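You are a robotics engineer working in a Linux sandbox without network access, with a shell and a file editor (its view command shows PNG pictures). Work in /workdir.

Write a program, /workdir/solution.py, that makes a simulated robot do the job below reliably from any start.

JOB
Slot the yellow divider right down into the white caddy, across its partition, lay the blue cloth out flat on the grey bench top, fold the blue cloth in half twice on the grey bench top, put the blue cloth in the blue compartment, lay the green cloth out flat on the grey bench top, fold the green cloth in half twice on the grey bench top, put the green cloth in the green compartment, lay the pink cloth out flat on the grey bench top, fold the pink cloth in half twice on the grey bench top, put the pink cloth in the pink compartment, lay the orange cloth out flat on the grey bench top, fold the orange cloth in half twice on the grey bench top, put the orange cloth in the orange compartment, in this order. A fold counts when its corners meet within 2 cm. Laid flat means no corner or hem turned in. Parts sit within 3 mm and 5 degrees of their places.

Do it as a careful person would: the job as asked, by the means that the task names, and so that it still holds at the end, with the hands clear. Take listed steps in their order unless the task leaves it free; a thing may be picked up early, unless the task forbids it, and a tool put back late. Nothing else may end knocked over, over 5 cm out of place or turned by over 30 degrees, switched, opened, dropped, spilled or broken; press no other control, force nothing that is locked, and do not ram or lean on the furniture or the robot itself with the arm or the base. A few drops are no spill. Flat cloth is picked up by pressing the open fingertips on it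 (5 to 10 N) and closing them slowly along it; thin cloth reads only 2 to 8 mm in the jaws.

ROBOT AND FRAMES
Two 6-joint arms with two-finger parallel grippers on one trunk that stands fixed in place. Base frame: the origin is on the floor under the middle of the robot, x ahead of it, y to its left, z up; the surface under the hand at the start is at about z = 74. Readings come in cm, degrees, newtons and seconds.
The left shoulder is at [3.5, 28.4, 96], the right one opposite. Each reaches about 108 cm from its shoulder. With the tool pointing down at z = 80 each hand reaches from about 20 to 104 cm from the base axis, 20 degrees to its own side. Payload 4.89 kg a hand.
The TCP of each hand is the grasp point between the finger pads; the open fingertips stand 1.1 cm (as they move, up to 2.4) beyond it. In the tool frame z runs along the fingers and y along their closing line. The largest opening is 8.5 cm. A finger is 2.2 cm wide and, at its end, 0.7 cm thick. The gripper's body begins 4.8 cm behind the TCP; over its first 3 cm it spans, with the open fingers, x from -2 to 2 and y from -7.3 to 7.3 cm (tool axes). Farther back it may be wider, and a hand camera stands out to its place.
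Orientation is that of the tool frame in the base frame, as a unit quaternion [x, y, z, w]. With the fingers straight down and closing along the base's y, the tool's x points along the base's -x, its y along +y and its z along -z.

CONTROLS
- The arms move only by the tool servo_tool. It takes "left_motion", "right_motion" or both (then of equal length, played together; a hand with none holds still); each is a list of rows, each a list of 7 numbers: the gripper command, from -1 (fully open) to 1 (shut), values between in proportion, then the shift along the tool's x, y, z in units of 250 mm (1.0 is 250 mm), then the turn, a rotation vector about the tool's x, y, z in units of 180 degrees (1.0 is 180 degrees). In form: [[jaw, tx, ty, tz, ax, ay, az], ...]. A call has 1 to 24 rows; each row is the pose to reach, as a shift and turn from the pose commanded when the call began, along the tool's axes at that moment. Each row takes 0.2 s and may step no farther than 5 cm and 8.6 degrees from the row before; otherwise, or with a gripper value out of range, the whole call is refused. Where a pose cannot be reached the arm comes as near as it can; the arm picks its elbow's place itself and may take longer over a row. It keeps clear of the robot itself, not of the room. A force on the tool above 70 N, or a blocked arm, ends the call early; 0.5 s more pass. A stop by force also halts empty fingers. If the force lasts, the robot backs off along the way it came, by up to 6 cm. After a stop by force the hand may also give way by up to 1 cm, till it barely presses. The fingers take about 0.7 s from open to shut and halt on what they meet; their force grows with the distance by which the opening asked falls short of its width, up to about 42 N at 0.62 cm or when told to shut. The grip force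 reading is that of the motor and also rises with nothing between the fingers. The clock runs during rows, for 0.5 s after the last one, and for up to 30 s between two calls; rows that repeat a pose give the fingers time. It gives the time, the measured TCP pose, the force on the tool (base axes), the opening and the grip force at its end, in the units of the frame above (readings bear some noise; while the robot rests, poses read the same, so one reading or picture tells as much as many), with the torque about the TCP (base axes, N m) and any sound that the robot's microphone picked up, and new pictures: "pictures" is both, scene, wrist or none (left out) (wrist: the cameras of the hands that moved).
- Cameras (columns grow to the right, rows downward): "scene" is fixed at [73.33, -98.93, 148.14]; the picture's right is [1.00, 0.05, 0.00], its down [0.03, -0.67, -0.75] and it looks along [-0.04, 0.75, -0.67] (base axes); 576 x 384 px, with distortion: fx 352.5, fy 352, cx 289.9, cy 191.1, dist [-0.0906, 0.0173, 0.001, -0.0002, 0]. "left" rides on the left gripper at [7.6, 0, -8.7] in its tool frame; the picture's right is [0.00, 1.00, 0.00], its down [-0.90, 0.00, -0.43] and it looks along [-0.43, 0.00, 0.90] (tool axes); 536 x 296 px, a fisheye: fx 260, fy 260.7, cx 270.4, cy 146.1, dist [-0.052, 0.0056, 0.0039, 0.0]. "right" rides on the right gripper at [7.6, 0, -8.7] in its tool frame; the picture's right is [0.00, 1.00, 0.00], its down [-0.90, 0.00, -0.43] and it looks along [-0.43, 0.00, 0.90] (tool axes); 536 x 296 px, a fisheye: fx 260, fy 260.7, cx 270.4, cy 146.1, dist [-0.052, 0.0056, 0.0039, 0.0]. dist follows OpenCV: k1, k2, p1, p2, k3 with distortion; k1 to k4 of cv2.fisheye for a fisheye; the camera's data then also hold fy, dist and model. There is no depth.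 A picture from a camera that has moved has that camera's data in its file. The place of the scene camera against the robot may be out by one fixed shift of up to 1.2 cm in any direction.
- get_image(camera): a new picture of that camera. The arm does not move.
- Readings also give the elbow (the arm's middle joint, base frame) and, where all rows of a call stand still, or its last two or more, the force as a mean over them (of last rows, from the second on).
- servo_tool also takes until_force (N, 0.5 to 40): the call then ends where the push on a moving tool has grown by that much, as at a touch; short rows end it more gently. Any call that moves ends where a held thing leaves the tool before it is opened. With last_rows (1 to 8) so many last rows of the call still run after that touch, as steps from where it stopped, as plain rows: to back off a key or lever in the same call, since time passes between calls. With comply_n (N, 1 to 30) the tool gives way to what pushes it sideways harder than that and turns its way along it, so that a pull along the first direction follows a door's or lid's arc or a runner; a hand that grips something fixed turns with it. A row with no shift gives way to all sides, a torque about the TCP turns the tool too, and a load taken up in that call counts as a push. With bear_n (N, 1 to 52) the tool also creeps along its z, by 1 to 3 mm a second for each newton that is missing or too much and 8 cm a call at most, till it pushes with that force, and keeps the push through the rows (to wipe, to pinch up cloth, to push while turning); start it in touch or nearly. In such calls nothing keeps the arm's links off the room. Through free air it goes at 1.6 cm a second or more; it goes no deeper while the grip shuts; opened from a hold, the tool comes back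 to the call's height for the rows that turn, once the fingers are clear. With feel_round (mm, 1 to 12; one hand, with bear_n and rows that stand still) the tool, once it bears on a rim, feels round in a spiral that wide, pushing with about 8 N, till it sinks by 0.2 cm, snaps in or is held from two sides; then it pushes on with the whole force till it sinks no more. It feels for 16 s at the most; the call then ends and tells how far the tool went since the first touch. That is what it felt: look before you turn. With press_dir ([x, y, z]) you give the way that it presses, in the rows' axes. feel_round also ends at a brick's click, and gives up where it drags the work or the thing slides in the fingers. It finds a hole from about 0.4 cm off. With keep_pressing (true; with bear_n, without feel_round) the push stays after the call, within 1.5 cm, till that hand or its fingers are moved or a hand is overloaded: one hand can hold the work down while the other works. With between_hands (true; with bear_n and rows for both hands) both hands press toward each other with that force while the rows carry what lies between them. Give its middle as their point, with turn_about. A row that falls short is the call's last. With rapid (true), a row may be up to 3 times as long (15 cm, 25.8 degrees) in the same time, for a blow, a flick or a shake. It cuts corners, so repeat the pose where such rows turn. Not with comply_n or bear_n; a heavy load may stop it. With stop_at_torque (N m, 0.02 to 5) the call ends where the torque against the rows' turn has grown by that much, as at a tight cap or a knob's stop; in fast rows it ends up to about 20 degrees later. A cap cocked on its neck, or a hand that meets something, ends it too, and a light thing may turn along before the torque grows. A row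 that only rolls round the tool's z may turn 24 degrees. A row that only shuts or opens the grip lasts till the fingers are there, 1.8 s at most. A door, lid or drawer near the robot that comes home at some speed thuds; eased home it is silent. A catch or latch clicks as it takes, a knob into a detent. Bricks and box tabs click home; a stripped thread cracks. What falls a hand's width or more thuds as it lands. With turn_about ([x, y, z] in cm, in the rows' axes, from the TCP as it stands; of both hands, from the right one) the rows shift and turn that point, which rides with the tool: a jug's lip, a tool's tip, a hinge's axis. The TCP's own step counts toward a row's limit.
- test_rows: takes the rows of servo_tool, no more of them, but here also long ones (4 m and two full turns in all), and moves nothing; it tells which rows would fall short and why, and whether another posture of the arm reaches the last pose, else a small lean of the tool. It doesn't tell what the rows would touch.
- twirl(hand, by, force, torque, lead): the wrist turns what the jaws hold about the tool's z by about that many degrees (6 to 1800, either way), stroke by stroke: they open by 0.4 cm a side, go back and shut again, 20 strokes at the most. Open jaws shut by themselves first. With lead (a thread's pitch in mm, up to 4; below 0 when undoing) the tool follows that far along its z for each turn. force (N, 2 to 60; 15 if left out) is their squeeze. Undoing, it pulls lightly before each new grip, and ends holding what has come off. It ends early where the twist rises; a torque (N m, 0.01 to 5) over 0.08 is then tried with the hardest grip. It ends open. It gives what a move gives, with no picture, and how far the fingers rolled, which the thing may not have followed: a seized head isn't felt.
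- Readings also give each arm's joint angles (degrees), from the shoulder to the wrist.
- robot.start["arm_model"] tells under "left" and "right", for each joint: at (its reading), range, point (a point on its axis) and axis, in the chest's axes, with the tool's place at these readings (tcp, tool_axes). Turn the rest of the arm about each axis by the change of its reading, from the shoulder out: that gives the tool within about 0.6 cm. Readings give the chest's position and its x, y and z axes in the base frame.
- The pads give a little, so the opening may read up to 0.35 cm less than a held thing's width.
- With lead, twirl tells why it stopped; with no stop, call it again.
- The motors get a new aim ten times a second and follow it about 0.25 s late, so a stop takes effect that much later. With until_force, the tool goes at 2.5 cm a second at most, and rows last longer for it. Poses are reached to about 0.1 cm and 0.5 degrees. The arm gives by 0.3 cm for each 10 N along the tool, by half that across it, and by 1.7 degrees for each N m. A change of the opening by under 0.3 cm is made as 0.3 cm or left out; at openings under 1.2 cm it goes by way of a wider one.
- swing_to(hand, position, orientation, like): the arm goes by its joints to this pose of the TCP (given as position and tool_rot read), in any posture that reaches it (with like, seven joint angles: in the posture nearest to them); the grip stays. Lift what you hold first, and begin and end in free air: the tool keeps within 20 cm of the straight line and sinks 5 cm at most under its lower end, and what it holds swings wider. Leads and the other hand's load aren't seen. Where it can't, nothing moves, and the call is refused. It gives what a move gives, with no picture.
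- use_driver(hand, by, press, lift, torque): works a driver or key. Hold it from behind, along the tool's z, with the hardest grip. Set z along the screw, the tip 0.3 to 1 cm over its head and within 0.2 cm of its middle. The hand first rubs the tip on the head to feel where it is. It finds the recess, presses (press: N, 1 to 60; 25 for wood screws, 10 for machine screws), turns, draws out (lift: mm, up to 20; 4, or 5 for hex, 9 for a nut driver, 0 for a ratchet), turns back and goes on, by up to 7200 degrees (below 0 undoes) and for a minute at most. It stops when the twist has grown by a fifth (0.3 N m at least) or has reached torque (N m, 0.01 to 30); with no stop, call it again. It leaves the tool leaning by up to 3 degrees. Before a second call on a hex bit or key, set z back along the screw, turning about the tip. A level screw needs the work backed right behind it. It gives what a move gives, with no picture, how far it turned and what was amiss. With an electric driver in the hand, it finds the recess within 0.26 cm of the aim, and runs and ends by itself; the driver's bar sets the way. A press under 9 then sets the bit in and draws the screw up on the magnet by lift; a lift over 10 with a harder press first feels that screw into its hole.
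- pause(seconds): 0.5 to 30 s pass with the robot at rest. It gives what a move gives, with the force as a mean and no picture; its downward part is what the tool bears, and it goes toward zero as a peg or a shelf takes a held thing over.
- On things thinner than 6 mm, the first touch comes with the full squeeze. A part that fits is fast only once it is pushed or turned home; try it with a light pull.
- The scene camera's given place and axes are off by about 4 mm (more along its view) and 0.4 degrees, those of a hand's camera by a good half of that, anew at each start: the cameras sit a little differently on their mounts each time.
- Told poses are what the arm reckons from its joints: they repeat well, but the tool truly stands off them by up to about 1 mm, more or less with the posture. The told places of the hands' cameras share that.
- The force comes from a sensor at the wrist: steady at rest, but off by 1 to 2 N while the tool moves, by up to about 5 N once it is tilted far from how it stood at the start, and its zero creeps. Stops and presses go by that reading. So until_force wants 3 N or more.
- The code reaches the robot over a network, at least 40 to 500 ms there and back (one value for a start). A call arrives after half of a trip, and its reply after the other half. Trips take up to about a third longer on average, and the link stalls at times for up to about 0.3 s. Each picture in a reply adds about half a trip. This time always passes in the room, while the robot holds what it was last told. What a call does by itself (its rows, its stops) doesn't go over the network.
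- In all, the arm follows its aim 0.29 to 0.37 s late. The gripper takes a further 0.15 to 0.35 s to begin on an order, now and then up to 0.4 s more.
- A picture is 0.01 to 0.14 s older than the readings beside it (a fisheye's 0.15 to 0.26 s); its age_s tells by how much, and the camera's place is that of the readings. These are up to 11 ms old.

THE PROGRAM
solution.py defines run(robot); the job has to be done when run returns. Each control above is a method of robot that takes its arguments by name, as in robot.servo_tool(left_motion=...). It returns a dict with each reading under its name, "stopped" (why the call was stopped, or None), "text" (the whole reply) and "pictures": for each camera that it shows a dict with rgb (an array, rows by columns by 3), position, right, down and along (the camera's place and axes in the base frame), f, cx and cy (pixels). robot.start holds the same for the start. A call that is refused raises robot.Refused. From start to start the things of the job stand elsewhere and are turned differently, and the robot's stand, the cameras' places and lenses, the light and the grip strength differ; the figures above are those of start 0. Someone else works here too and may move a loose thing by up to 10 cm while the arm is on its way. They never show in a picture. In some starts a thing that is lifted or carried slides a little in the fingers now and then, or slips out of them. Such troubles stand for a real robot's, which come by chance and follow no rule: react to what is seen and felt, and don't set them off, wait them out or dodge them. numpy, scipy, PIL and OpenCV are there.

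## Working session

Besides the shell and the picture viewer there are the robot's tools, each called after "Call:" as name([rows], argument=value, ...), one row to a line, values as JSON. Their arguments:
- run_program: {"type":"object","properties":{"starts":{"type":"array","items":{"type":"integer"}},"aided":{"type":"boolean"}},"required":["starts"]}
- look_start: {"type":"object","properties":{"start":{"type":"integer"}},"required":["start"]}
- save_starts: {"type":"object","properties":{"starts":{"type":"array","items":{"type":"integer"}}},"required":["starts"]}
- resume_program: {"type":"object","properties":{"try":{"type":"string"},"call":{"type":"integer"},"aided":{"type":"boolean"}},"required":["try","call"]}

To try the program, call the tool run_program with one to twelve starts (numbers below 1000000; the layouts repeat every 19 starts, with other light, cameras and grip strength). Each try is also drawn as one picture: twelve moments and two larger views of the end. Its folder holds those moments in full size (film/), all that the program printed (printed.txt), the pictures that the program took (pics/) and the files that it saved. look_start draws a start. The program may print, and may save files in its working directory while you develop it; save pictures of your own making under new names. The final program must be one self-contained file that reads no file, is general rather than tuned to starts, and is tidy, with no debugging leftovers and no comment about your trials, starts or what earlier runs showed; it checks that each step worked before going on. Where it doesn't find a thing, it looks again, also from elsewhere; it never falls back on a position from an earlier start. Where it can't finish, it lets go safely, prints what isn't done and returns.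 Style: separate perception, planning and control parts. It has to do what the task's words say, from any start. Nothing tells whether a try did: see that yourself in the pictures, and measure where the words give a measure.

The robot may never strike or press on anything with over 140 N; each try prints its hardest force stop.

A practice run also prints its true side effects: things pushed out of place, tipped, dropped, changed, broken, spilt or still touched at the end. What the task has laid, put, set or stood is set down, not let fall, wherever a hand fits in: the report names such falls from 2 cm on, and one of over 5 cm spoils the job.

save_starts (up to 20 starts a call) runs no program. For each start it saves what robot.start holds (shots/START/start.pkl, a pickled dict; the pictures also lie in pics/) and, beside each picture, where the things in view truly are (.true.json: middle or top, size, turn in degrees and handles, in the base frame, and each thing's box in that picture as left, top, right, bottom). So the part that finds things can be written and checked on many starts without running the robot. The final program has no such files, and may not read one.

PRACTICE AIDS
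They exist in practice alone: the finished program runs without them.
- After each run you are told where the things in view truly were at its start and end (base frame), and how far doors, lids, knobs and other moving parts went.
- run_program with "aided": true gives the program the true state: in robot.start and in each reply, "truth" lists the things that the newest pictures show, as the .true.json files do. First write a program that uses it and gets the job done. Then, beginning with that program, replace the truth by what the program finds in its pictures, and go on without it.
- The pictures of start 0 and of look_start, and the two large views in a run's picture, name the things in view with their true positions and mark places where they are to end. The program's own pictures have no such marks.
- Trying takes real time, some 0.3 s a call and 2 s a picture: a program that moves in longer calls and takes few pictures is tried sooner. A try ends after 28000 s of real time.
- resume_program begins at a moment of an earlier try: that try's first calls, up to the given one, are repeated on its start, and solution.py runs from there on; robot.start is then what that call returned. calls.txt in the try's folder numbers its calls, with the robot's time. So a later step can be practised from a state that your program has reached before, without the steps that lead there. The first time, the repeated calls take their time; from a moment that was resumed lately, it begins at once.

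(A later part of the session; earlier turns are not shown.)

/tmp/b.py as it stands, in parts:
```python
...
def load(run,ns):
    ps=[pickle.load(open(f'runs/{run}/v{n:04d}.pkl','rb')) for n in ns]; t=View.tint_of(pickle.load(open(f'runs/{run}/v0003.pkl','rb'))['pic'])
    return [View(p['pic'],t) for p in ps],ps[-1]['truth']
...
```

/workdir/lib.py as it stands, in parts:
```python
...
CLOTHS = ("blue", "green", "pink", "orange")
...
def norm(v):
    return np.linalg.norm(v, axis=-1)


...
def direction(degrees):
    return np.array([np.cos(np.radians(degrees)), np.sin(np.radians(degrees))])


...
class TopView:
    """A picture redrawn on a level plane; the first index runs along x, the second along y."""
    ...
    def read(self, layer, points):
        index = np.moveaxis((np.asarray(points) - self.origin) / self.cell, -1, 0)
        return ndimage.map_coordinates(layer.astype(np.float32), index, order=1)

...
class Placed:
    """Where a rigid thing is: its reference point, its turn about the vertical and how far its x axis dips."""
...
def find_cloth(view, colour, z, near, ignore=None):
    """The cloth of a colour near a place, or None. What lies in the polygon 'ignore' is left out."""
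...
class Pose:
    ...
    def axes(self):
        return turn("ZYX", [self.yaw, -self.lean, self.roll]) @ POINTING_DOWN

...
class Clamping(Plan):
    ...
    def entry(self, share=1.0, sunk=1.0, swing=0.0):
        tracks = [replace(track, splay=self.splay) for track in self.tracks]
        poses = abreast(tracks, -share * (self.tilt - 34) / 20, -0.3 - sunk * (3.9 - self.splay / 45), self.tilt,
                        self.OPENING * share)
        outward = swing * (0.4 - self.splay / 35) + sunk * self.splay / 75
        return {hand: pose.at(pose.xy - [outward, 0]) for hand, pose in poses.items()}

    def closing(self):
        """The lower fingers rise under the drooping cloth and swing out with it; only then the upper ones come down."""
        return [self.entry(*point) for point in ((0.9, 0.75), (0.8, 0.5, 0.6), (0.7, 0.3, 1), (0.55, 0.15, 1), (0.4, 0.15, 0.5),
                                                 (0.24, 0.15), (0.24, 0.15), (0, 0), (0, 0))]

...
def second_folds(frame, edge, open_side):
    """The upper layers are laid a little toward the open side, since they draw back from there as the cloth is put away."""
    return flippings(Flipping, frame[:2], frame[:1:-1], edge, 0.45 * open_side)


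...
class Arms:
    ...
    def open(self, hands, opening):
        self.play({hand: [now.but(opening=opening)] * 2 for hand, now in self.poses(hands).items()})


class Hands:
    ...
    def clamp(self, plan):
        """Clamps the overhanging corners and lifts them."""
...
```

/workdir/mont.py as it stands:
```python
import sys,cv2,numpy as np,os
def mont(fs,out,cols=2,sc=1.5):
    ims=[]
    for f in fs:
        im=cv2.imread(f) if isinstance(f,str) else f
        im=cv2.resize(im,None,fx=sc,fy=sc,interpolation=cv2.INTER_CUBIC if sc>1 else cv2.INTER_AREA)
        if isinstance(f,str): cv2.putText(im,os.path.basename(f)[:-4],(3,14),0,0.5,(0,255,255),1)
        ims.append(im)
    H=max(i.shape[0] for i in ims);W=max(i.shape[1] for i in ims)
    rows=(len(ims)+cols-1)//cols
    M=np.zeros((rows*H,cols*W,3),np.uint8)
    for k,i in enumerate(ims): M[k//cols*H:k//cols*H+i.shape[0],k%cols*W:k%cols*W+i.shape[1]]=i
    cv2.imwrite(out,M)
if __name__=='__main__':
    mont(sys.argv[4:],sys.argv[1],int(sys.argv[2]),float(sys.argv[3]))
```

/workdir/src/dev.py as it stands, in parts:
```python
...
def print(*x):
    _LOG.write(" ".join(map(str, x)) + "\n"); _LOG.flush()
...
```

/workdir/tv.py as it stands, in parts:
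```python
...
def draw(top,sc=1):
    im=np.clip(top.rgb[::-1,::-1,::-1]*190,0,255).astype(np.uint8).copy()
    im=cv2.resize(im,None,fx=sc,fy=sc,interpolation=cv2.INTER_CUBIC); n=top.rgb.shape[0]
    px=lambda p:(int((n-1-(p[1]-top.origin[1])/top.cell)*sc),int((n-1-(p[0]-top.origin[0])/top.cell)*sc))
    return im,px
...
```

View /workdir/v/a.png

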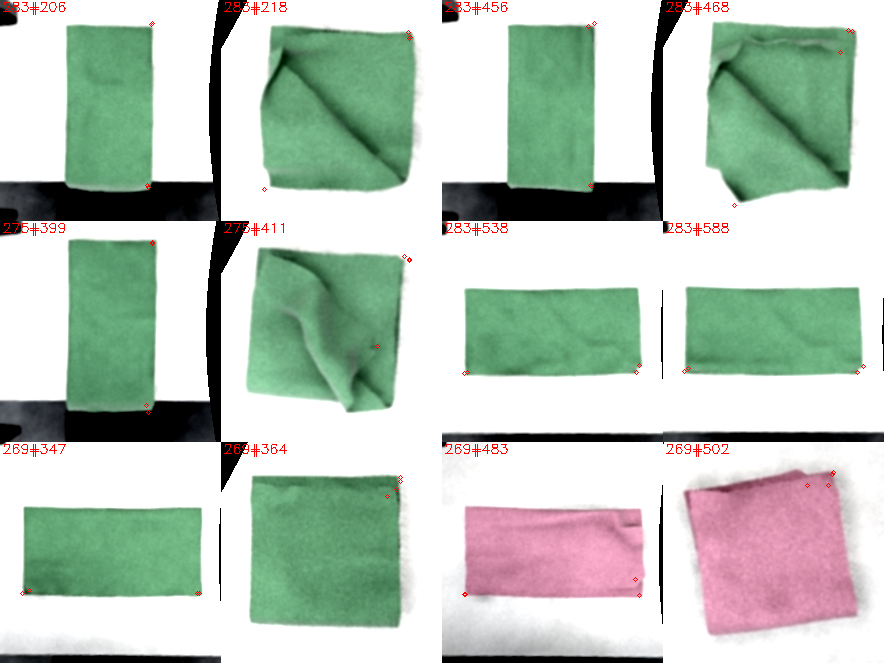

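```bash
cd /workdir; python3 - <<'E'
import pickle
d=pickle.load(open('runs/052_start283/v0206.pkl','rb'))
print(d['truth'].keys()); print(d['truth']['grey bench top']); print(d['truth']['green cloth'])
E
grep -h -A8 "clamp[0-9T]" runs/052_start*/log.txt | grep -E "^W|clamp[0-9T]" | sed 's/PLAN.*| //' | paste - - | awk '{print $1,$3,$4,$5,$6,$7}' | sort | uniq -c | sort -k2 | head -70
```

```text
dict_keys(['yellow divider', 'blue cloth', 'grey bench top', 'blue compartment', 'green cloth', 'green compartment', 'pink cloth', 'pink compartment', 'orange cloth', 'orange compartment', 'white cloth caddy', 'divider stand'])
{'name': 'grey bench top', 'top': [60.0, -17.7, 74.0], 'size': [97.0, 54.0], 'yaw': -90.0}
{'name': 'green cloth', 'centre': [42.7, -0.1, 74.1], 'corners': [[31.1, 6.6, 71.8], [30.9, -5.9, 72.5], [55.2, -6.2, 74.3], [55.4, 6.5, 74.1]], 'top_z': 75.0, 'own_corners': [[55.1, -6.2, 74.1], [55.2, -6.2, 74.3], [30.9, -5.9, 72.5], [31.0, -5.9, 71.9]], 'lies_open': 0.5}
      2 clamp48/22 150 W [0.19, 0.23] 
      4 clamp48/22 150 W [0.23, 0.23] 
      1 clamp48/22 to-124 W [0.27]  
      1 clamp52/15 150 W [0.0, 0.23] 
      1 clamp52/15 150 W [0.16, 0.16] 
      1 clamp52/15 150 W [0.21, 0.16] 
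      1 clamp52/15 150 W [0.23, 0.23] 
      1 clamp52/15 150 W [0.25, 0.15] 
      4 clamp52/15 150 W [0.25, 0.25] 
      1 clamp52/15 to-121 W [0.42]  
      2 clamp52/15 to-123 W [0.42]  
      1 clamp52/15 to147 W [0.34]  
      1 clamp52/15 to57 W [0.34]  
      1 clamp54/0 to-125 W [0.37]  
      1 clamp54/8 to55 W [0.4]  
      1 clamp54/8 to56 W [0.36]  
     10 clamp60/0 150 W [0.24, 0.24] 
      4 clamp60/0 150 W [0.25, 0.25] 
      1 clamp60/0 to-124 W [0.36]  
      2 clamp60/0 to-124 W [0.4]  
      1 clamp60/0 to-125 W [0.37]  
      1 clamp60/0 to-125 W [0.41]  
      1 clamp60/0 to-126 W [0.36]  
      1 clamp60/0 to146 W [0.37]  
      1 clamp60/0 to146 W [0.41]  
      2 clamp60/0 to146 W [0.4]  
      1 clamp60/0 to147 W [0.4]  
      1 clamp60/0 to56 W [0.4]  
      1 clampT48/22 150 W [0.0, 0.0] 
      5 clampT48/22 150 W [0.0, 0.16] 
      1 clampT48/22 150 W [0.13, 0.16] 
      6 clampT48/22 150 W [0.15, 0.15] 
      1 clampT48/22 150 W [0.16, 0.08] 
      6 clampT48/22 150 W [0.16, 0.16] 
      1 clampT48/22 150 W [0.25, 0.15] 
      1 clampT48/30 150 W [0.08, 0.15] 
      2 clampT48/30 150 W [0.15, 0.0] 
      6 clampT48/30 150 W [0.15, 0.15] 
      1 clampT48/30 150 W [0.15, 0.19] 
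      5 clampT54/8 150 W [0.15, 0.15] 
      3 clampT60/0 150 W [0.0, 0.17] 
      4 clampT60/0 150 W [0.14, 0.14] 
      5 clampT60/0 150 W [0.17, 0.17] 
      1 clampT60/0 150 W [0.17, 0.24] 
```

```bash
cd /workdir && cat > /tmp/g1.py <<'E'
from lib import *
np.set_printoptions(precision=2, suppress=True, linewidth=200)
edge=Placed(np.array([32.5,0,74.]),0.)
frame=np.array([[30.2,6.4],[30.2,-6.4],[55.8,-6.4],[55.8,6.4]])
for plan in second_folds(frame,edge,direction(-90)):
    if plan.spin!=150: continue
    print(plan.tilt,plan.splay)
    for st in [plan.entry()]+plan.closing()[:-1]:
        p=st['right']; X,Y,Z=p.axes.T
        low=-Y*np.sign(Y[2]); inn=X*np.sign(X[0])
        tip=p.tips+low*p.opening/2+inn*1.1
        back=tip-Z*3.75
        up=p.tips-low*p.opening/2+inn*1.1
        # where the finger's inner edge crosses the bench top
        s=max((74-tip[2])/-Z[2],0); c=tip-Z*s
        print('  tip',tip-[32.5,-6.4,74],'padback',back-[32.5,-6.4,74],'cross at',round(s,1),round(c[0]-32.5,2),'upper',up-[32.5,-6.4,74],'slope',round(np.degrees(np.arcsin(inn[2]))))
E
PYTHONPATH=.:$PYTHONPATH python3 /tmp/g1.py | grep -A9 -E "^(60 0|52 15|48 22|48 30)"
```

```text
60 0
  tip [-0.45  1.9  -3.59] padback [-0.87 -1.32 -1.72] cross at 7.2 -1.25 upper [-0.05  4.97  1.78] slope 0
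  tip [-0.45  1.92 -2.62] padback [-0.86 -1.3  -0.74] cross at 5.2 -1.03 upper [-0.09  4.69  2.21] slope 0
  tip [-0.68  1.95 -1.64] padback [-1.1  -1.27  0.23] cross at 3.3 -1.05 upper [-0.37  4.41  2.65] slope 0
  tip [-0.84  1.97 -0.86] padback [-1.26 -1.25  1.01] cross at 1.7 -1.03 upper [-0.56  4.12  2.89] slope 0
  tip [-0.84  2.01 -0.28] padback [-1.25 -1.21  1.6 ] cross at 0.6 -0.9 upper [-0.62  3.7   2.67] slope 0
  tip [-0.63  2.05 -0.28] padback [-1.05 -1.17  1.6 ] cross at 0.6 -0.69 upper [-0.47  3.28  1.87] slope 0
  tip [-0.43  2.09 -0.28] padback [-0.84 -1.13  1.6 ] cross at 0.6 -0.49 upper [-0.33  2.82  1.01] slope 0
  tip [-0.43  2.09 -0.28] padback [-0.84 -1.13  1.6 ] cross at 0.6 -0.49 upper [-0.33  2.82  1.01] slope 0
  tip [-0.42  2.15  0.31] padback [-0.83 -1.08  2.18] cross at 0 -0.42 upper [-0.42  2.15  0.31] slope 0
--
52 15
  tip [-1.43  1.25 -3.33] padback [-1.17 -1.76 -1.1 ] cross at 5.6 -1.05 upper [0.27 4.89 1.39] slope -15
  tip [-1.3   1.34 -2.44] padback [-1.05 -1.67 -0.21] cross at 4.1 -1.03 upper [0.22 4.62 1.81] slope -15
  tip [-1.16  1.43 -1.55] padback [-0.91 -1.57  0.68] cross at 2.6 -0.99 upper [0.19 4.35 2.22] slope -15
  tip [-1.04  1.52 -0.84] padback [-0.78 -1.48  1.39] cross at 1.4 -0.94 upper [0.15 4.08 2.47] slope -15
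  tip [-0.89  1.66 -0.3 ] padback [-0.64 -1.34  1.93] cross at 0.5 -0.86 upper [0.04 3.67 2.29] slope -15
  tip [-0.8  1.8 -0.3] padback [-0.54 -1.2   1.93] cross at 0.5 -0.76 upper [-0.12  3.26  1.59] slope -15
  tip [-0.69  1.95 -0.3 ] padback [-0.44 -1.05  1.93] cross at 0.5 -0.66 upper [-0.29  2.83  0.83] slope -15
  tip [-0.69  1.95 -0.3 ] padback [-0.44 -1.05  1.93] cross at 0.5 -0.66 upper [-0.29  2.83  0.83] slope -15
  tip [-0.48  2.17  0.23] padback [-0.23 -0.83  2.46] cross at 0 -0.48 upper [-0.48  2.17  0.23] slope -15
48 22
  tip [-1.84  0.92 -3.23] padback [-1.21 -1.96 -0.9 ] cross at 5.2 -0.97 upper [0.33 4.85 1.04] slope -22
  tip [-1.66  1.04 -2.38] padback [-1.04 -1.83 -0.05] cross at 3.8 -1.03 upper [0.29 4.58 1.47] slope -22
  tip [-1.35  1.17 -1.52] padback [-0.73 -1.7   0.8 ] cross at 2.5 -0.94 upper [0.39 4.32 1.89] slope -22
  tip [-1.1   1.3  -0.84] padback [-0.48 -1.58  1.49] cross at 1.4 -0.88 upper [0.42 4.05 2.15] slope -22
  tip [-0.91  1.49 -0.33] padback [-0.28 -1.39  2.  ] cross at 0.5 -0.82 upper [0.29 3.65 2.02] slope -22
  tip [-0.87  1.68 -0.33] padback [-0.24 -1.19  2.  ] cross at 0.5 -0.78 upper [-0.    3.25  1.38] slope -22
  tip [-0.82  1.88 -0.33] padback [-0.2  -0.99  2.  ] cross at 0.5 -0.73 upper [-0.3   2.83  0.7 ] slope -22
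  tip [-0.82  1.88 -0.33] padback [-0.2  -0.99  2.  ] cross at 0.5 -0.73 upper [-0.3   2.83  0.7 ] slope -22
  tip [-0.54  2.19  0.18] padback [ 0.09 -0.69  2.51] cross at 0 -0.54 upper [-0.54  2.19  0.18] slope -22
48 30
  tip [-2.3   0.96 -3.08] padback [-1.36 -1.95 -0.91] cross at 5.3 -0.97 upper [0.45 4.82 0.91] slope -30
  tip [-2.07  1.08 -2.27] padback [-1.13 -1.83 -0.1 ] cross at 3.9 -1.09 upper [0.4  4.56 1.32] slope -30
  tip [-1.57  1.2  -1.47] padback [-0.63 -1.7   0.71] cross at 2.5 -0.93 upper [0.63 4.3  1.73] slope -30
  tip [-1.17  1.33 -0.82] padback [-0.23 -1.58  1.35] cross at 1.4 -0.82 upper [0.75 4.04 1.97] slope -30
  tip [-0.92  1.51 -0.33] padback [ 0.02 -1.39  1.84] cross at 0.6 -0.77 upper [0.59 3.64 1.86] slope -30
  tip [-0.95  1.7  -0.33] padback [-0.01 -1.21  1.84] cross at 0.6 -0.81 upper [0.15 3.25 1.26] slope -30
  tip [-0.97  1.9  -0.33] padback [-0.04 -1.01  1.84] cross at 0.6 -0.83 upper [-0.31  2.83  0.62] slope -30
  tip [-0.97  1.9  -0.33] padback [-0.04 -1.01  1.84] cross at 0.6 -0.83 upper [-0.31  2.83  0.62] slope -30
  tip [-0.6   2.19  0.15] padback [ 0.34 -0.71  2.32] cross at 0 -0.6 upper [-0.6   2.19  0.15] slope -30
```

```bash
cd /workdir && cat > t41.py <<'E'
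import glob,pickle,re,sys,numpy as np
rows=[]
for d in sorted(glob.glob('runs/05[0-2]_*')):
    L=open(d+'/log.txt').read().split('\n')
    for i,l in enumerate(L):
        m=re.match(r'PLAN (\d+) (\[.*\]) \| clamp(\d+)/(\d+) \S+ 1[45]0',l)
        if not m: continue
        w=next((x for x in L[i:i+14] if x.startswith('W ')),'')
        p=pickle.load(open(f'{d}/v{int(m[1]):04d}.pkl','rb'))['truth']
        col=next(x.split()[2] for x in L[i::-1] if x.startswith('SEE'))
        t=p[col+' cloth']; e=p['grey bench top']['top'][0]-27.5
        c=np.array(t['own_corners']); c=c[np.argsort(c[:,0])]; k=np.array(t['corners']); k=k[np.argsort(k[:,0])][:2]; k=k[np.argmax(k[:,1])]
        g=eval(m[2])
        rows.append((round(e-(c[2:,0].mean()-25.4),1),d[5:],col[0],m[3]+'/'+m[4],'tipoff',round(e-g[0][1],2),round(e-g[1][1],2),[(round(e-q[0],1),round(74-q[2],1)) for q in (c[0],c[1],k)],w))
for r in sorted(rows): print(*r)
E
python3 t41.py | sed 's/np.float64//g; s/[(),]//g'
```

```text
1.8 051_start254 b 60/0 tipoff 1.4 1.3 [2.2 0.4 1.8 -1.3 1.8 0.5] W [0.24 0.24]
1.9 051_start250 g 48/22 tipoff 1.5 1.4 [2.1 0.7 2.0 0.9 1.8 0.8] W [0.25 0.28]
1.9 051_start250 p 48/22 tipoff 1.4 1.4 [1.5 1.3 1.4 0.1 1.9 0.7] W [0.25 0.25]
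1.9 052_start275 p 52/15 tipoff 1.5 1.5 [1.6 -0.7 1.5 -0.2 2.0 0.7] W [0.25 0.25]
2.0 050_start222 b 60/0 tipoff 1.6 1.5 [2.0 0.3 1.6 0.4 1.9 0.7] W [0.23 0.23]
2.1 050_start209 b 60/0 tipoff 1.7 1.6 [2.0 0.7 1.8 0.8 1.8 0.9] W [0.23 0.23]
2.1 050_start212 b 48/30 tipoff 1.6 1.5 [1.8 1.6 1.5 -0.1 1.9 1.0] W [0.29 0.24]
2.1 050_start227 b 60/0 tipoff 1.4 1.3 [2.1 0.6 1.9 0.7 1.9 1.0] W [0.23 0.23]
2.1 051_start253 b 60/0 tipoff 1.5 1.4 [1.8 0.3 1.6 0.8 1.9 0.9] W [0.23 0.23]
2.1 051_start253 g 60/0 tipoff 1.5 1.4 [1.9 0.6 1.7 0.6 1.6 0.8] W [0.23 0.23]
2.1 051_start253 p 60/0 tipoff 1.5 1.4 [1.8 -0.2 1.8 0.4 1.8 0.7] W [0.23 0.23]
2.1 051_start254 g 60/0 tipoff 1.4 1.3 [1.7 0.9 1.6 1.1 1.8 1.4] W [0.24 0.24]
2.1 052_start269 b 48/22 tipoff 1.6 1.5 [2.1 0.6 1.8 0.6 1.9 1.0] W [0.23 0.23]
2.1 052_start269 g 48/22 tipoff 1.6 1.5 [2.0 0.5 1.0 0.3 1.9 1.1] W [0.19 0.23]
2.1 052_start269 o 48/22 tipoff 1.6 1.5 [2.2 1.1 2.1 -0.2 1.8 1.0] W [0.19 0.23]
2.1 052_start280 g 60/0 tipoff 1.6 1.5 [1.9 0.7 1.4 1.1 1.8 0.7] W [0.24 0.24]
2.1 052_start280 o 60/0 tipoff 1.6 1.5 [2.2 0.9 1.8 -1.3 2.0 0.8] W [0.24 0.24]
2.1 052_start284 b 60/0 tipoff 1.5 1.4 [2.1 0.7 1.8 0.7 1.8 0.9] W [0.25 0.25]
2.2 050_start216 b 60/0 tipoff 1.7 1.6 [2.1 0.9 2.0 1.0 1.8 0.9] W [0.23 0.23]
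2.2 051_start249 b 60/0 tipoff 1.7 1.6 [2.1 1.0 1.9 1.0 1.9 1.3] W [0.24 0.24]
2.2 051_start250 b 48/22 tipoff 1.5 1.3 [2.2 0.9 1.6 -0.4 1.9 0.6] W [0.25 0.25]
2.2 051_start250 b 48/22 tipoff 1.5 1.4 [2.3 0.6 2.0 0.7 1.8 0.9] W [0.25 0.28]
2.2 051_start260 o 60/0 tipoff 1.7 1.6 [1.9 1.5 1.8 0.6 1.9 1.7] W [0.23 0.23]
2.2 051_start264 b 52/15 tipoff 1.5 1.4 [1.9 -0.3 1.8 1.3 1.7 0.6] W [0.23 0.23]
2.2 051_start264 g 52/15 tipoff 1.5 1.4 [1.9 0.8 1.9 0.4 1.9 1.2] W [0.23 0.23]
2.2 052_start249 b 60/0 tipoff 1.7 1.6 [2.2 0.9 1.8 0.8 1.8 1.3] W [0.24 0.24]
2.2 052_start249 o 60/0 tipoff 1.7 1.6 [2.0 0.4 1.8 1.6 1.8 1.2] W [0.24 0.24]
2.2 052_start249 p 60/0 tipoff 1.7 1.6 [2.1 0.5 1.6 -1.1 2.2 0.4] W [0.24 0.24]
2.2 052_start275 b 52/15 tipoff 1.4 1.4 [2.0 1.1 1.9 -1.2 1.9 1.3] W [0.25 0.25]
2.2 052_start275 b 52/15 tipoff 1.5 1.4 [1.9 0.8 1.2 -0.5 1.9 0.8] W [0.25 0.25]
2.2 052_start275 g 52/15 tipoff 1.5 1.4 [1.7 1.0 0.8 1.4 1.8 1.3] W [0.25 0.15]
2.2 052_start280 p 60/0 tipoff 1.6 1.5 [2.1 0.9 1.7 0.9 2.0 1.2] W [0.24 0.24]
2.2 052_start284 o 60/0 tipoff 1.5 1.4 [1.4 1.5 1.3 0.9 1.9 0.8] W [0.25 0.25]
2.2 052_start284 p 60/0 tipoff 1.5 1.4 [2.0 1.0 1.6 0.8 1.7 0.6] W [0.25 0.25]
2.3 051_start260 b 60/0 tipoff 1.7 1.6 [2.2 1.2 1.9 1.2 1.8 1.7] W [0.23 0.23]
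2.3 052_start269 o 48/22 tipoff 1.5 1.6 [2.1 0.4 2.0 0.4 2.1 1.0] W [0.23 0.23]
2.3 052_start269 p 48/22 tipoff 1.6 1.5 [1.7 0.5 1.7 1.1 2.0 1.0] W [0.23 0.23]
2.3 052_start275 g 52/15 tipoff 1.5 1.4 [2.1 1.0 1.0 1.3 1.8 1.2] W [0.25 0.25]
2.3 052_start280 b 60/0 tipoff 1.6 1.5 [2.1 1.0 1.8 1.1 1.8 1.3] W [0.24 0.24]
2.3 052_start284 g 60/0 tipoff 1.5 1.4 [2.0 1.1 1.9 1.4 1.7 1.4] W [0.25 0.25]
2.4 050_start218 b 52/15 tipoff 1.5 1.4 [2.1 1.0 1.9 1.1 1.8 1.3] W [0.24 0.24]
2.4 051_start250 g 48/22 tipoff 1.4 1.4 [2.1 1.2 1.8 0.7 1.9 0.9] W [0.25 0.25]
2.4 051_start264 b 52/15 tipoff 1.5 1.4 [2.1 1.1 1.9 1.2 1.8 1.4] W [0.23 0.23]
2.4 052_start249 g 60/0 tipoff 1.7 1.6 [1.9 -0.9 1.5 2.0 1.8 1.2] W [0.24 0.24]
2.4 052_start269 g 48/22 tipoff 1.6 1.5 [2.2 0.9 1.6 1.5 1.7 1.6] W [0.23 0.23]
2.4 052_start283 b 52/15 tipoff 1.6 1.6 [2.1 1.1 1.9 1.2 1.7 1.5] W [0.23 0.23]
2.5 051_start250 p 48/22 tipoff 1.5 1.4 [2.3 0.6 1.9 1.1 2.1 0.9] W [0.25 0.25]
2.5 051_start253 o 60/0 tipoff 1.5 1.4 [2.0 1.5 1.7 1.5 1.7 1.8] W [0.23 0.23]
2.5 052_start283 g 52/15 tipoff 1.6 1.6 [1.1 2.1 1.0 2.2 1.3 2.3] W [0.0 0.23]
2.6 051_start253 o 60/0 tipoff 1.5 1.4 [1.4 1.8 1.2 1.1 2.0 1.2] W [0.23 0.23]
2.6 051_start260 p 60/0 tipoff 1.7 1.6 [1.9 1.5 1.7 0.9 1.9 1.7] W [0.23 0.23]
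2.6 051_start264 g 52/15 tipoff 1.5 1.4 [2.2 0.8 2.0 1.3 1.7 1.3] W [0.27 0.23]
2.6 052_start249 p 60/0 tipoff 1.7 1.6 [1.9 1.5 1.4 1.5 1.7 1.4] W [0.24 0.24]
2.7 051_start260 g 60/0 tipoff 1.7 1.6 [2.3 0.6 1.1 1.6 1.7 2.0] W [0.23 0.23]
2.7 052_start280 g 60/0 tipoff 1.6 1.5 [2.3 -0.6 1.7 1.0 2.0 1.1] W [0.24 0.24]
2.7 052_start283 g 52/15 tipoff 1.6 1.6 [1.6 1.5 1.5 2.1 1.4 2.2] W [0.16 0.16]
2.8 052_start283 g 52/15 tipoff 1.6 1.6 [1.4 1.9 1.0 1.1 1.4 2.2] W [0.21 0.16]
```

```bash
cd /workdir && cat > t42.py <<'E'
import glob,pickle,re,sys,numpy as np
from lib import *
rows=[]
for d in sorted(glob.glob('runs/05[2]_*')):
    L=open(d+'/log.txt').read().split('\n')
    for i,l in enumerate(L):
        m=re.match(r'PLAN (\d+) (\[.*\]) \| clampT(\d+)/(\d+) \S+ 1[45]0',l)
        if not m: continue
        w=next((x for x in L[i:i+14] if x.startswith('W ')),'')
        p=pickle.load(open(f'{d}/v{int(m[1]):04d}.pkl','rb'))['truth']
        col=next(x.split()[2] for x in L[i::-1] if x.startswith('SEE'))
        sl=eval(re.match(r'PLAN (\d+) (\[.*\])',next(x for x in L[i-1::-1] if x.startswith('PLAN')))[2])
        t=p[col+' cloth']; e=p['grey bench top']['top'][0]-27.5
        c=np.array(t['own_corners']); c=c[np.argsort(c[:,0])]; n=c[:2][np.argsort(-c[:2,1])]; f=c[2:][np.argsort(-c[2:,1])]
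        g=eval(m[2]); em=np.mean([q[1] for q in g])+1.55
        shift=np.array([q[1] for q in sl])-(em+6.5)
        oh=e-(n[:,0]-shift); oh2=e-(f[:,0]-25.4-shift)
        rows.append((m[3]+'/'+m[4],d[14:]+col[0],m[1],'near',oh.round(1),'byfar',oh2.round(1),'z',(n[:,2]-74).round(1),'y',(n[:,1]-[q[2] for q in g]).round(1),w))
for r in sorted(rows): print(*r)
print('stow')
rows=[]
for d in sorted(glob.glob('runs/05[0-2]_*')):
    L=open(d+'/log.txt').read().split('\n')
    for i,l in enumerate(L):
        m=re.match(r'PLAN (\d+) (\[.*\]) \| clamp(\d+)/(\d+) \S+ to',l)
        if not m: continue
        w=next((x for x in L[i:i+14] if x.startswith('W ')),'')
        p=pickle.load(open(f'{d}/v{int(m[1]):04d}.pkl','rb'))['truth']
        col=next(x.split()[2] for x in L[i::-1] if x.startswith('SEE'))
        t=p[col+' cloth']; e=p['grey bench top']['top'][0]-27.5
        c=np.array(t['own_corners']); c=c[np.argsort(c[:,2])]
        s=next((x for x in L[i:] if x.startswith('SEE')),'T [0]')
        r=max(map(float,s.split('T [')[1].split(']')[0].split()))
        rows.append((w,m[4],d[5:8]+d[13:]+col[0],(e-c[:,0]).round(1),(74-c[0,2]).round(1),r))
for r in sorted(rows): print(*r)
E
python3 t42.py
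```

```text
48/22 275b 186 near [1.9 2.2] byfar [5.  2.2] z [0.3 1. ] y [-4.2 -8.8] W [0.15, 0.15]
48/22 275b 210 near [2.3 2.2] byfar [2.2 1.9] z [0.1 0.1] y [ -6.4 -10.5] W [0.25, 0.15]
48/22 275b 240 near [2.2 2.1] byfar [2.8 1.9] z [0.2 0.2] y [ -5.4 -10. ] W [0.15, 0.15]
48/22 275b 75 near [2.2 2.1] byfar [2.4 2.3] z [0.1 0.3] y [ -5.6 -10.2] W [0.15, 0.15]
48/22 275g 351 near [2.4 1.5] byfar [2.5 2.4] z [0.1 1.2] y [ -7.9 -12.2] W [0.15, 0.15]
48/22 275g 466 near [2.2 2.1] byfar [2.5 2.2] z [0.1 0.4] y [ -6.4 -11.4] W [0.15, 0.15]
48/22 275p 588 near [1.8 1.4] byfar [2.2 2. ] z [1.3 1.1] y [ -6.7 -10.8] W [0.15, 0.15]
48/22 283b 59 near [1.5 0.9] byfar [2.4 2.5] z [1.8 1.3] y [-0.1 -4.3] W [0.16, 0.08]
48/22 283g 174 near [1.8 2.2] byfar [2.8 2.2] z [1.  0.2] y [ 3.3 -1.3] W [0.16, 0.16]
48/22 283g 286 near [2.3 2.4] byfar [3.3 2.9] z [0.1 0.2] y [ 1.2 -3.2] W [0.16, 0.16]
48/22 283g 374 near [2.3 2. ] byfar [2.6 3.1] z [0.8 0.7] y [-0.2 -4.5] W [0.16, 0.16]
48/22 283g 396 near [2.3 1.9] byfar [2.1 2.3] z [0.1 0.1] y [ 2.9 -1.6] W [0.16, 0.16]
48/22 283g 424 near [2.4 2.3] byfar [2.7 2.9] z [0.5 0.3] y [ 2.  -2.6] W [0.16, 0.16]
48/22 283g 512 near [2.3 2.1] byfar [2.9 3.4] z [1.2 0.3] y [ 2.4 -1.9] W [0.16, 0.16]
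48/22 283g 559 near [2.3 1.8] byfar [2.4 2.2] z [0.1 0.1] y [ 1.9 -2.8] W [0.0, 0.16]
48/22 283g 609 near [2.2 2. ] byfar [2.2 2.4] z [0.1 0.1] y [ 0.  -4.8] W [0.0, 0.16]
48/22 283g 627 near [2.2 1.7] byfar [2.2 2.5] z [0.1 0.1] y [-0.3 -4.8] W [0.0, 0.16]
48/22 283g 677 near [2.3 2. ] byfar [2.3 2.4] z [0.1 0.1] y [-0.3 -5.3] W [0.0, 0.16]
48/22 283g 695 near [2.2 1.6] byfar [2.4 2.7] z [0.1 0.1] y [-0.3 -5.1] W [0.0, 0.16]
48/22 283g 713 near [2.1 1.5] byfar [2.3 2.3] z [0.1 0.1] y [-0.2 -4.9] W [0.13, 0.16]
48/22 283g 752 near [2.1 1.8] byfar [2.1 2.6] z [0.2 0.1] y [-0.3 -5.1] W [0.0, 0.0]
48/30 269b 58 near [1.  1.3] byfar [2.2 2.1] z [2.1 1.3] y [-0.6 -4.3] W [0.15, 0.15]
48/30 269g 140 near [2.  2.2] byfar [2. 2.] z [0.1 0.9] y [ 0.4 -4.4] W [0.15, 0.0]
48/30 269g 159 near [1.7 1.4] byfar [1.9 2.2] z [0.1 1.5] y [ 0.4 -3.7] W [0.15, 0.15]
48/30 269g 281 near [2.4 1.8] byfar [2.1 3. ] z [0.1 0.9] y [ 0.1 -4.1] W [0.15, 0.15]
48/30 269g 313 near [2.  1.9] byfar [2.4 2.2] z [1.  0.1] y [ 0.2 -3.7] W [0.15, 0.19]
48/30 269o 542 near [2.  1.9] byfar [2.1 3.2] z [0.1 0.1] y [ 0.  -4.3] W [0.15, 0.0]
48/30 269o 670 near [1.7 2. ] byfar [2.3 2. ] z [0.7 0.1] y [ 0.4 -3.6] W [0.15, 0.15]
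48/30 269o 697 near [1.4 1.9] byfar [2.  2.8] z [1.2 0.1] y [-0.7 -5. ] W [0.15, 0.15]
48/30 269p 403 near [2.1 2.1] byfar [2.6 2.4] z [0.1 0.1] y [ 1.3 -3.1] W [0.08, 0.15]
48/30 269p 444 near [1.8 2. ] byfar [1.9 2.6] z [0.1 0.1] y [-0.3 -4.8] W [0.15, 0.15]
54/8 249b 58 near [2. 2.] byfar [2.4 2.4] z [1.6 0.7] y [-4.8 -9.1] W [0.15, 0.15]
54/8 249g 180 near [2.3 2.1] byfar [3.9 2.4] z [0.1 0.1] y [-3.1 -7.7] W [0.15, 0.15]
54/8 249o 491 near [2.2 2.1] byfar [2.2 2.6] z [0.1 0.7] y [-3.6 -8. ] W [0.15, 0.15]
54/8 249p 286 near [2.3 1.8] byfar [2.4 2.2] z [0.1 1. ] y [-4.3 -8.8] W [0.15, 0.15]
54/8 249p 386 near [2.1 1.3] byfar [2.2 2.4] z [1.3 1.8] y [-4.  -7.2] W [0.15, 0.15]
60/0 280b 58 near [2.  1.9] byfar [2.  2.2] z [1.3 0.1] y [ -8.8 -13.1] W [0.17, 0.17]
60/0 280g 179 near [2.3 2.6] byfar [3.  2.6] z [0.1 0.4] y [-10.5  -9.9] W [0.0, 0.17]
60/0 280g 204 near [2.3 2.6] byfar [2.9 2.7] z [0.1 0.4] y [-10.7 -10.5] W [0.0, 0.17]
60/0 280g 229 near [2.4 2.5] byfar [2.8 2.5] z [0.1 0.5] y [-10.5 -10.6] W [0.0, 0.17]
60/0 280g 284 near [2.4 2.2] byfar [8.3 7.9] z [0.2 0.1] y [-6.7 -7.3] W [0.17, 0.24]
60/0 280g 331 near [2.5 1.7] byfar [3.1 7.9] z [0.1 0.4] y [-12.4 -16.5] W [0.17, 0.17]
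60/0 280g 478 near [2.2 2.2] byfar [2.8 2.9] z [0.1 0.8] y [ -7.  -11.7] W [0.17, 0.17]
60/0 280o 660 near [1.9 2.4] byfar [2.4 2.3] z [1.1 0.1] y [ -5.8 -10.6] W [0.17, 0.17]
60/0 280p 569 near [2.1 2.2] byfar [2.  2.4] z [0.7 0.1] y [ -7.4 -11.9] W [0.17, 0.17]
60/0 284b 58 near [1.4 2.1] byfar [2.  2.2] z [1.9 0.6] y [4.3 0.3] W [0.14, 0.14]
60/0 284g 151 near [2.  2.1] byfar [2.  2.2] z [0.9 0.6] y [ 2.6 -2.1] W [0.14, 0.14]
60/0 284o 342 near [2.2 1.5] byfar [2.5 2.1] z [0.1 2. ] y [ 2.4 -1.2] W [0.14, 0.14]
60/0 284p 246 near [2.1 2. ] byfar [2.4 2.4] z [0.1 0.1] y [ 1.6 -3. ] W [0.14, 0.14]
stowTraceback (most recent call last):
  File "/workdir/t42.py", line 35, in <module>
    for r in sorted(rows): print(*r)
             ~~~~~~^^^^^^
ValueError: The truth value of an array with more than one element is ambiguous. Use a.any() or a.all()
```

```bash
cd /workdir && sed -i 's/for r in sorted(rows): print(\*r)$/for r in sorted(rows,key=lambda r:r[:3]): print(*r)/' t42.py && python3 t42.py | sed -n '/^stow/,$p' | head -22; grep -E "^SEE" runs/052_start269/log.txt | awk '$2>270 && $2<480' | cut -c1-150; cat ty.py | head -40
```

```text
stow
W [0.27] 22 052t269o [0.6 1.9 0.9 2. ] 1.1 15.5
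W [0.34] 0 051t264b [1.3 1.1 1.4 1.3] -0.1 0.9
W [0.34] 15 052t269b [2.  2.2 1.9 1.9] 0.2 0.8
W [0.34] 15 052t269p [ 2.2  2.2 -0.1  1.7] 0.6 2.7
W [0.36] 0 052t284g [1.7 1.7 2.  1.9] 0.3 0.6
W [0.36] 0 052t284o [1.6 1.4 1.9 2. ] 0.3 0.4
W [0.36] 8 052t283b [1.8 1.7 1.8 1.7] -0.2 0.9
W [0.37] 0 051t253o [1.6 1.8 1.8 2. ] 0.9 1.2
W [0.37] 0 052t275g [1.4 1.2 1.9 1.1] 0.1 1.7
W [0.37] 0 052t280o [1.4 1.8 1.9 1.4] 0.7 0.5
W [0.37] 0 052t280p [1.4 2.1 1.3 1.9] 0.3 0.8
W [0.39] 0 051t253b [2.  2.3 0.8 2.2] 0.0 1.5
W [0.39] 0 051t253g [1.5 1.8 2.2 2.1] 0.6 0.6
W [0.39] 0 051t253p [1.6 1.8 2.1 2.1] 0.6 0.4
W [0.39] 0 051t260b [1.6 1.7 2.4 2.3] 0.1 0.6
W [0.39] 0 051t260g [1.8 1.9 2.  2.3] 0.5 0.9
W [0.39] 0 051t260p [1.6 1.5 1.9 2. ] 0.5 0.7
W [0.41] 0 050t209b [1.7 2.2 1.8 2.2] 0.4 0.6
W [0.41] 0 051t254b [1.7 1.4 1.6 1.8] 0.3 1.3
W [0.41] 0 051t254g [1.1 1.2 2.2 2.1] 0.5 0.6
W [0.41] 0 052t280b [1.2 1.9 2.1 2.2] 1.1 0.7
SEE 275 green 0.15 | t702 u1.19 | T [22.8 23.4 24.9 23.4 34.2 32.6] [1.2 1.  0.1 0.5] 0.93 top1.7
SEE 281 green 0.15 | t716 u0.34 | T [24.1 23.4 25.7 24.6 35.4 33.7] [0.9 0.9 0.1 0.1] 0.97 top1.3
SEE 298 green 0.15 | t758 u0.16 | T [25.4 24.5 24.3 24.1 35.6 33.8] [0.3 0.1 1.1 0.9] 0.99 top1.1
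SEE 306 green 0.15 | t774 u0.07 | T [25.2 24.5 25.0 24.7 35.7 34.6] [0.3 0.1 1.1 0.9] 0.99 top1.1
SEE 313 green 0.15 | t793 u0.16 | T [25.1 24.5 25.0 24.5 35.6 34.4] [0.3 0.1 1.  0.9] 1.0 top1.0
SEE 328 green 0.15 | t834 u0.25 | T [24.0 24.2 25.4 24.6 35.9 33.5] [0.3 0.9 0.1 0.1] 0.99 top0.9
SEE 336 green 0.15 | t849 u0.05 | T [24.9 24.8 25.3 24.7 36.1 34.4] [0.3 1.2 0.1 0.1] 0.99 top1.2
SEE 347 green 0.4 | t882 [25.4 12.5 25.4 12.6] d0.4 | T [0.2 25.3 1.1 24.4 25.4 24.3] [0.7 0.1 0.7 0.3] 0.52 top1.3
SEE 353 green 0.3 | t895 [12.6 25.5 12.4 24.9] d0.6 | T [0.1 25.2 1.1 24.3 25.3 24.2] [ 0.8  0.1 -0.5 -0.3] 0.51 top1.0
SEE 364 green 0.7 | t926 [12.8 12.7 12.5 12.5] d0.3 | T [0.3 1.0 1.0 2.2 1.3 2.0] [0.6 0.1 1.  1.1] 0.27 top1.5
SEE 371 green 0.3 | t944 [13.  12.8 12.6 13.1] d0.6 | T [1.1 1.1 1.1 2.0 1.1 1.3] [-0.4 -1.5  0.4  0.6] 0.26 top1.3
SEE 383 green 1.0 | E-0.47 | T [1.9 0.8 1.3 2.4 1.3 0.6] [0.8 0.5 1.2 1.4] 0.26 top2.1
SEE 385 pink 0.15 | t975 0.24
SEE 397 pink 0.15 | t1009 u6.08 | T [19.7 25.0 22.6 17.7 29.6 30.0] [0.2 0.1 0.1 2.9] 0.9 top2.9
SEE 403 pink 0.15 | t1025 u-0.15 | T [24.9 25.1 25.1 25.2 36.4 34.5] [0.1 0.1 0.1 0.1] 0.98 top0.8
SEE 415 pink 0.15 | t1052 u3.83 | T [24.6 24.9 23.6 24.2 35.9 32.9] [-1.4  0.1  0.1 -1.4] 0.93 top0.7
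SEE 421 pink 0.15 | t1067 u0.33 | T [25.0 25.0 24.7 24.7 36.4 33.9] [0.2 0.1 0.1 0.1] 0.97 top0.9
SEE 426 pink 0.15 | t1080 u0.44 | T [25.2 25.0 24.7 24.6 36.4 33.9] [0.2 0.1 0.1 0.1] 0.99 top0.8
SEE 438 pink 0.15 | t1114 u5.16 | T [20.1 25.1 19.8 24.4 32.8 30.7] [0.1 1.2 1.2 0.8] 0.9 top1.2
SEE 444 pink 0.15 | t1128 u0.24 | T [25.3 25.5 24.8 24.6 36.3 34.5] [0.1 0.1 0.1 0.8] 1.0 top0.8
SEE 459 pink 0.15 | t1168 u0.33 | T [25.4 25.4 25.1 24.8 36.3 34.9] [0.3 0.4 0.1 0.1] 0.99 top0.9
SEE 466 pink 0.15 | t1181 u0.41 | T [25.4 25.4 24.9 24.7 36.3 34.6] [0.3 0.4 0.1 0.1] 0.99 top0.8
SEE 473 pink 0.15 | t1201 u0.33 | T [25.5 25.3 25.0 24.9 36.2 35.0] [0.3 0.4 0.1 0.1] 1.0 top0.9
"""ty.py cols RUN start+colourletter:n,n ... : contrast-stretched top views, scaled to the cloth"""
import sys
from tv import *
T=[]
for a in sys.argv[3:]:
    d,ns=a.split(':'); cl=next(c for c in CLOTHS if c[0]==d[-1]); d=d[:-1]
    for n in ns.split(','):
        x=load(f'runs/{sys.argv[2]}_start{d}/v{int(n):04d}.pkl'); t=x['truth'][cl+' cloth']; h=16 if t['lies_open']>0.35 else 9.5
        top=TopView(x['view'],74.15 if h>10 else 74.7,t['centre'],h,h/110); im,px=draw(top)
        g=cv2.cvtColor(im,cv2.COLOR_BGR2GRAY).astype(float); m=np.median(g[80:140,80:140]); im=np.uint8(np.clip(im+1.5*(g-m)[...,None]+25,0,255)).copy()
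        for k,p in enumerate(t['own_corners']):
            v=x['view'].position; q=v+(np.array(p)-v)*((74.15 if h>10 else 74.7)-v[2])/(p[2]-v[2]); cv2.circle(im,px(q),2,(0,0,255),1)
        cv2.putText(im,f"{d}#{n}",(2,11),0,0.45,(0,0,255),1); T.append(im)
mont(T,'v/a.png',int(sys.argv[1]),1)
```

```bash
cd /workdir && cat > tc.py <<'E'
"""tc.py cols RUN start+colour:n,n ... : zoom on the corner of the shortest diagonal that is farthest from the frame's corner"""
import sys
from tv import *
T=[]
for a in sys.argv[3:]:
    d,ns=a.split(':'); cl=next(c for c in CLOTHS if c[0]==d[-1]); d=d[:-1]
    for n in ns.split(','):
        x=load(f'runs/{sys.argv[2]}_start{d}/v{int(n):04d}.pkl'); t=x['truth'][cl+' cloth']
        c=find_cloth(x['view'],cl,74.15,np.array(t['centre'])); oc=np.array(t['own_corners'])
        g=np.array([norm(c.frame-p[:2]).min() for p in oc]); k=np.argmax(g); h=4.5
        top=TopView(x['view'],74.15,oc[k]*0.9+0.1*np.array(t['centre']),h,h/85); im,px=draw(top)
        gr=cv2.cvtColor(im,cv2.COLOR_BGR2GRAY).astype(float); m=np.median(gr[70:100,70:100]); im=np.uint8(np.clip(im+1.2*(gr-m)[...,None]+15,0,255)).copy()
        v=x['view'].position; q=v+(oc[k]-v)*(74.15-v[2])/(oc[k][2]-v[2]); cv2.circle(im,px(q),2,(0,0,255),1)
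        for f in c.frame: cv2.circle(im,px(f),2,(255,0,0),1)
        cv2.putText(im,f"{d}#{n} {g[k]:.1f} z{oc[k][2]-74:.1f}",(2,11),0,0.42,(0,0,255),1); T.append(im)
mont(T,'v/a.png',int(sys.argv[1]),1)
E
python3 tc.py 7 052 269g:275,281,298,306,313,328,336 269p:403,421,426,444,459,466,473 249g:180,195,202,208 275b:210,225,233
```

```text
Traceback (most recent call last):
  File "/workdir/tc.py", line 8, in <module>
    x=load(f'runs/{sys.argv[2]}_start{d}/v{int(n):04d}.pkl'); t=x['truth'][cl+' cloth']
  File "/workdir/tv.py", line 5, in load
    d=pickle.load(open(f,'rb')); d['view']=View(d['pic'],View.tint_of(d['pic'])); return d
                  ~~~~^^^^^^^^
FileNotFoundError: [Errno 2] No such file or directory: 'runs/052_start249/v0202.pkl'
```

View /workdir/v/a.png

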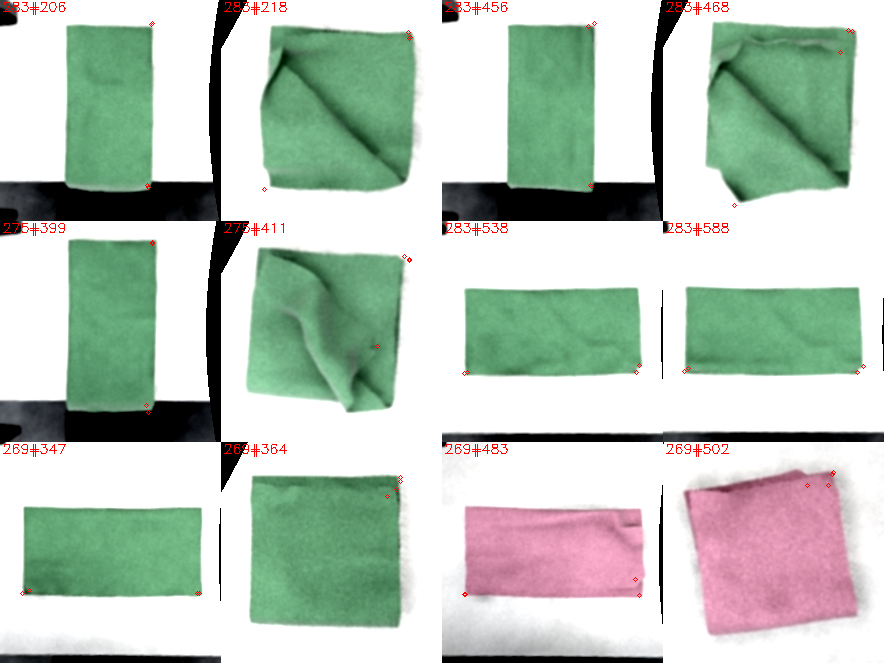

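```bash
cd /workdir && n1=$(grep -E "^SEE" runs/052_start249/log.txt | awk '$2>175 && $2<215 {printf "%s,",$2}' | sed 's/,$//'); n2=$(grep -E "^SEE" runs/052_start275/log.txt | awk '$2>205 && $2<262 {printf "%s,",$2}' | sed 's/,$//'); n3=$(grep -E "^SEE" runs/052_start269/log.txt | awk '$2>665 && $2<730 {printf "%s,",$2}' | sed 's/,$//'); python3 tc.py 7 052 269g:275,281,298,306,313,328,336 269p:403,421,426,444,459,466,473 269o:$n3 249g:$n1 275b:$n2
```

```text
(no output)
```

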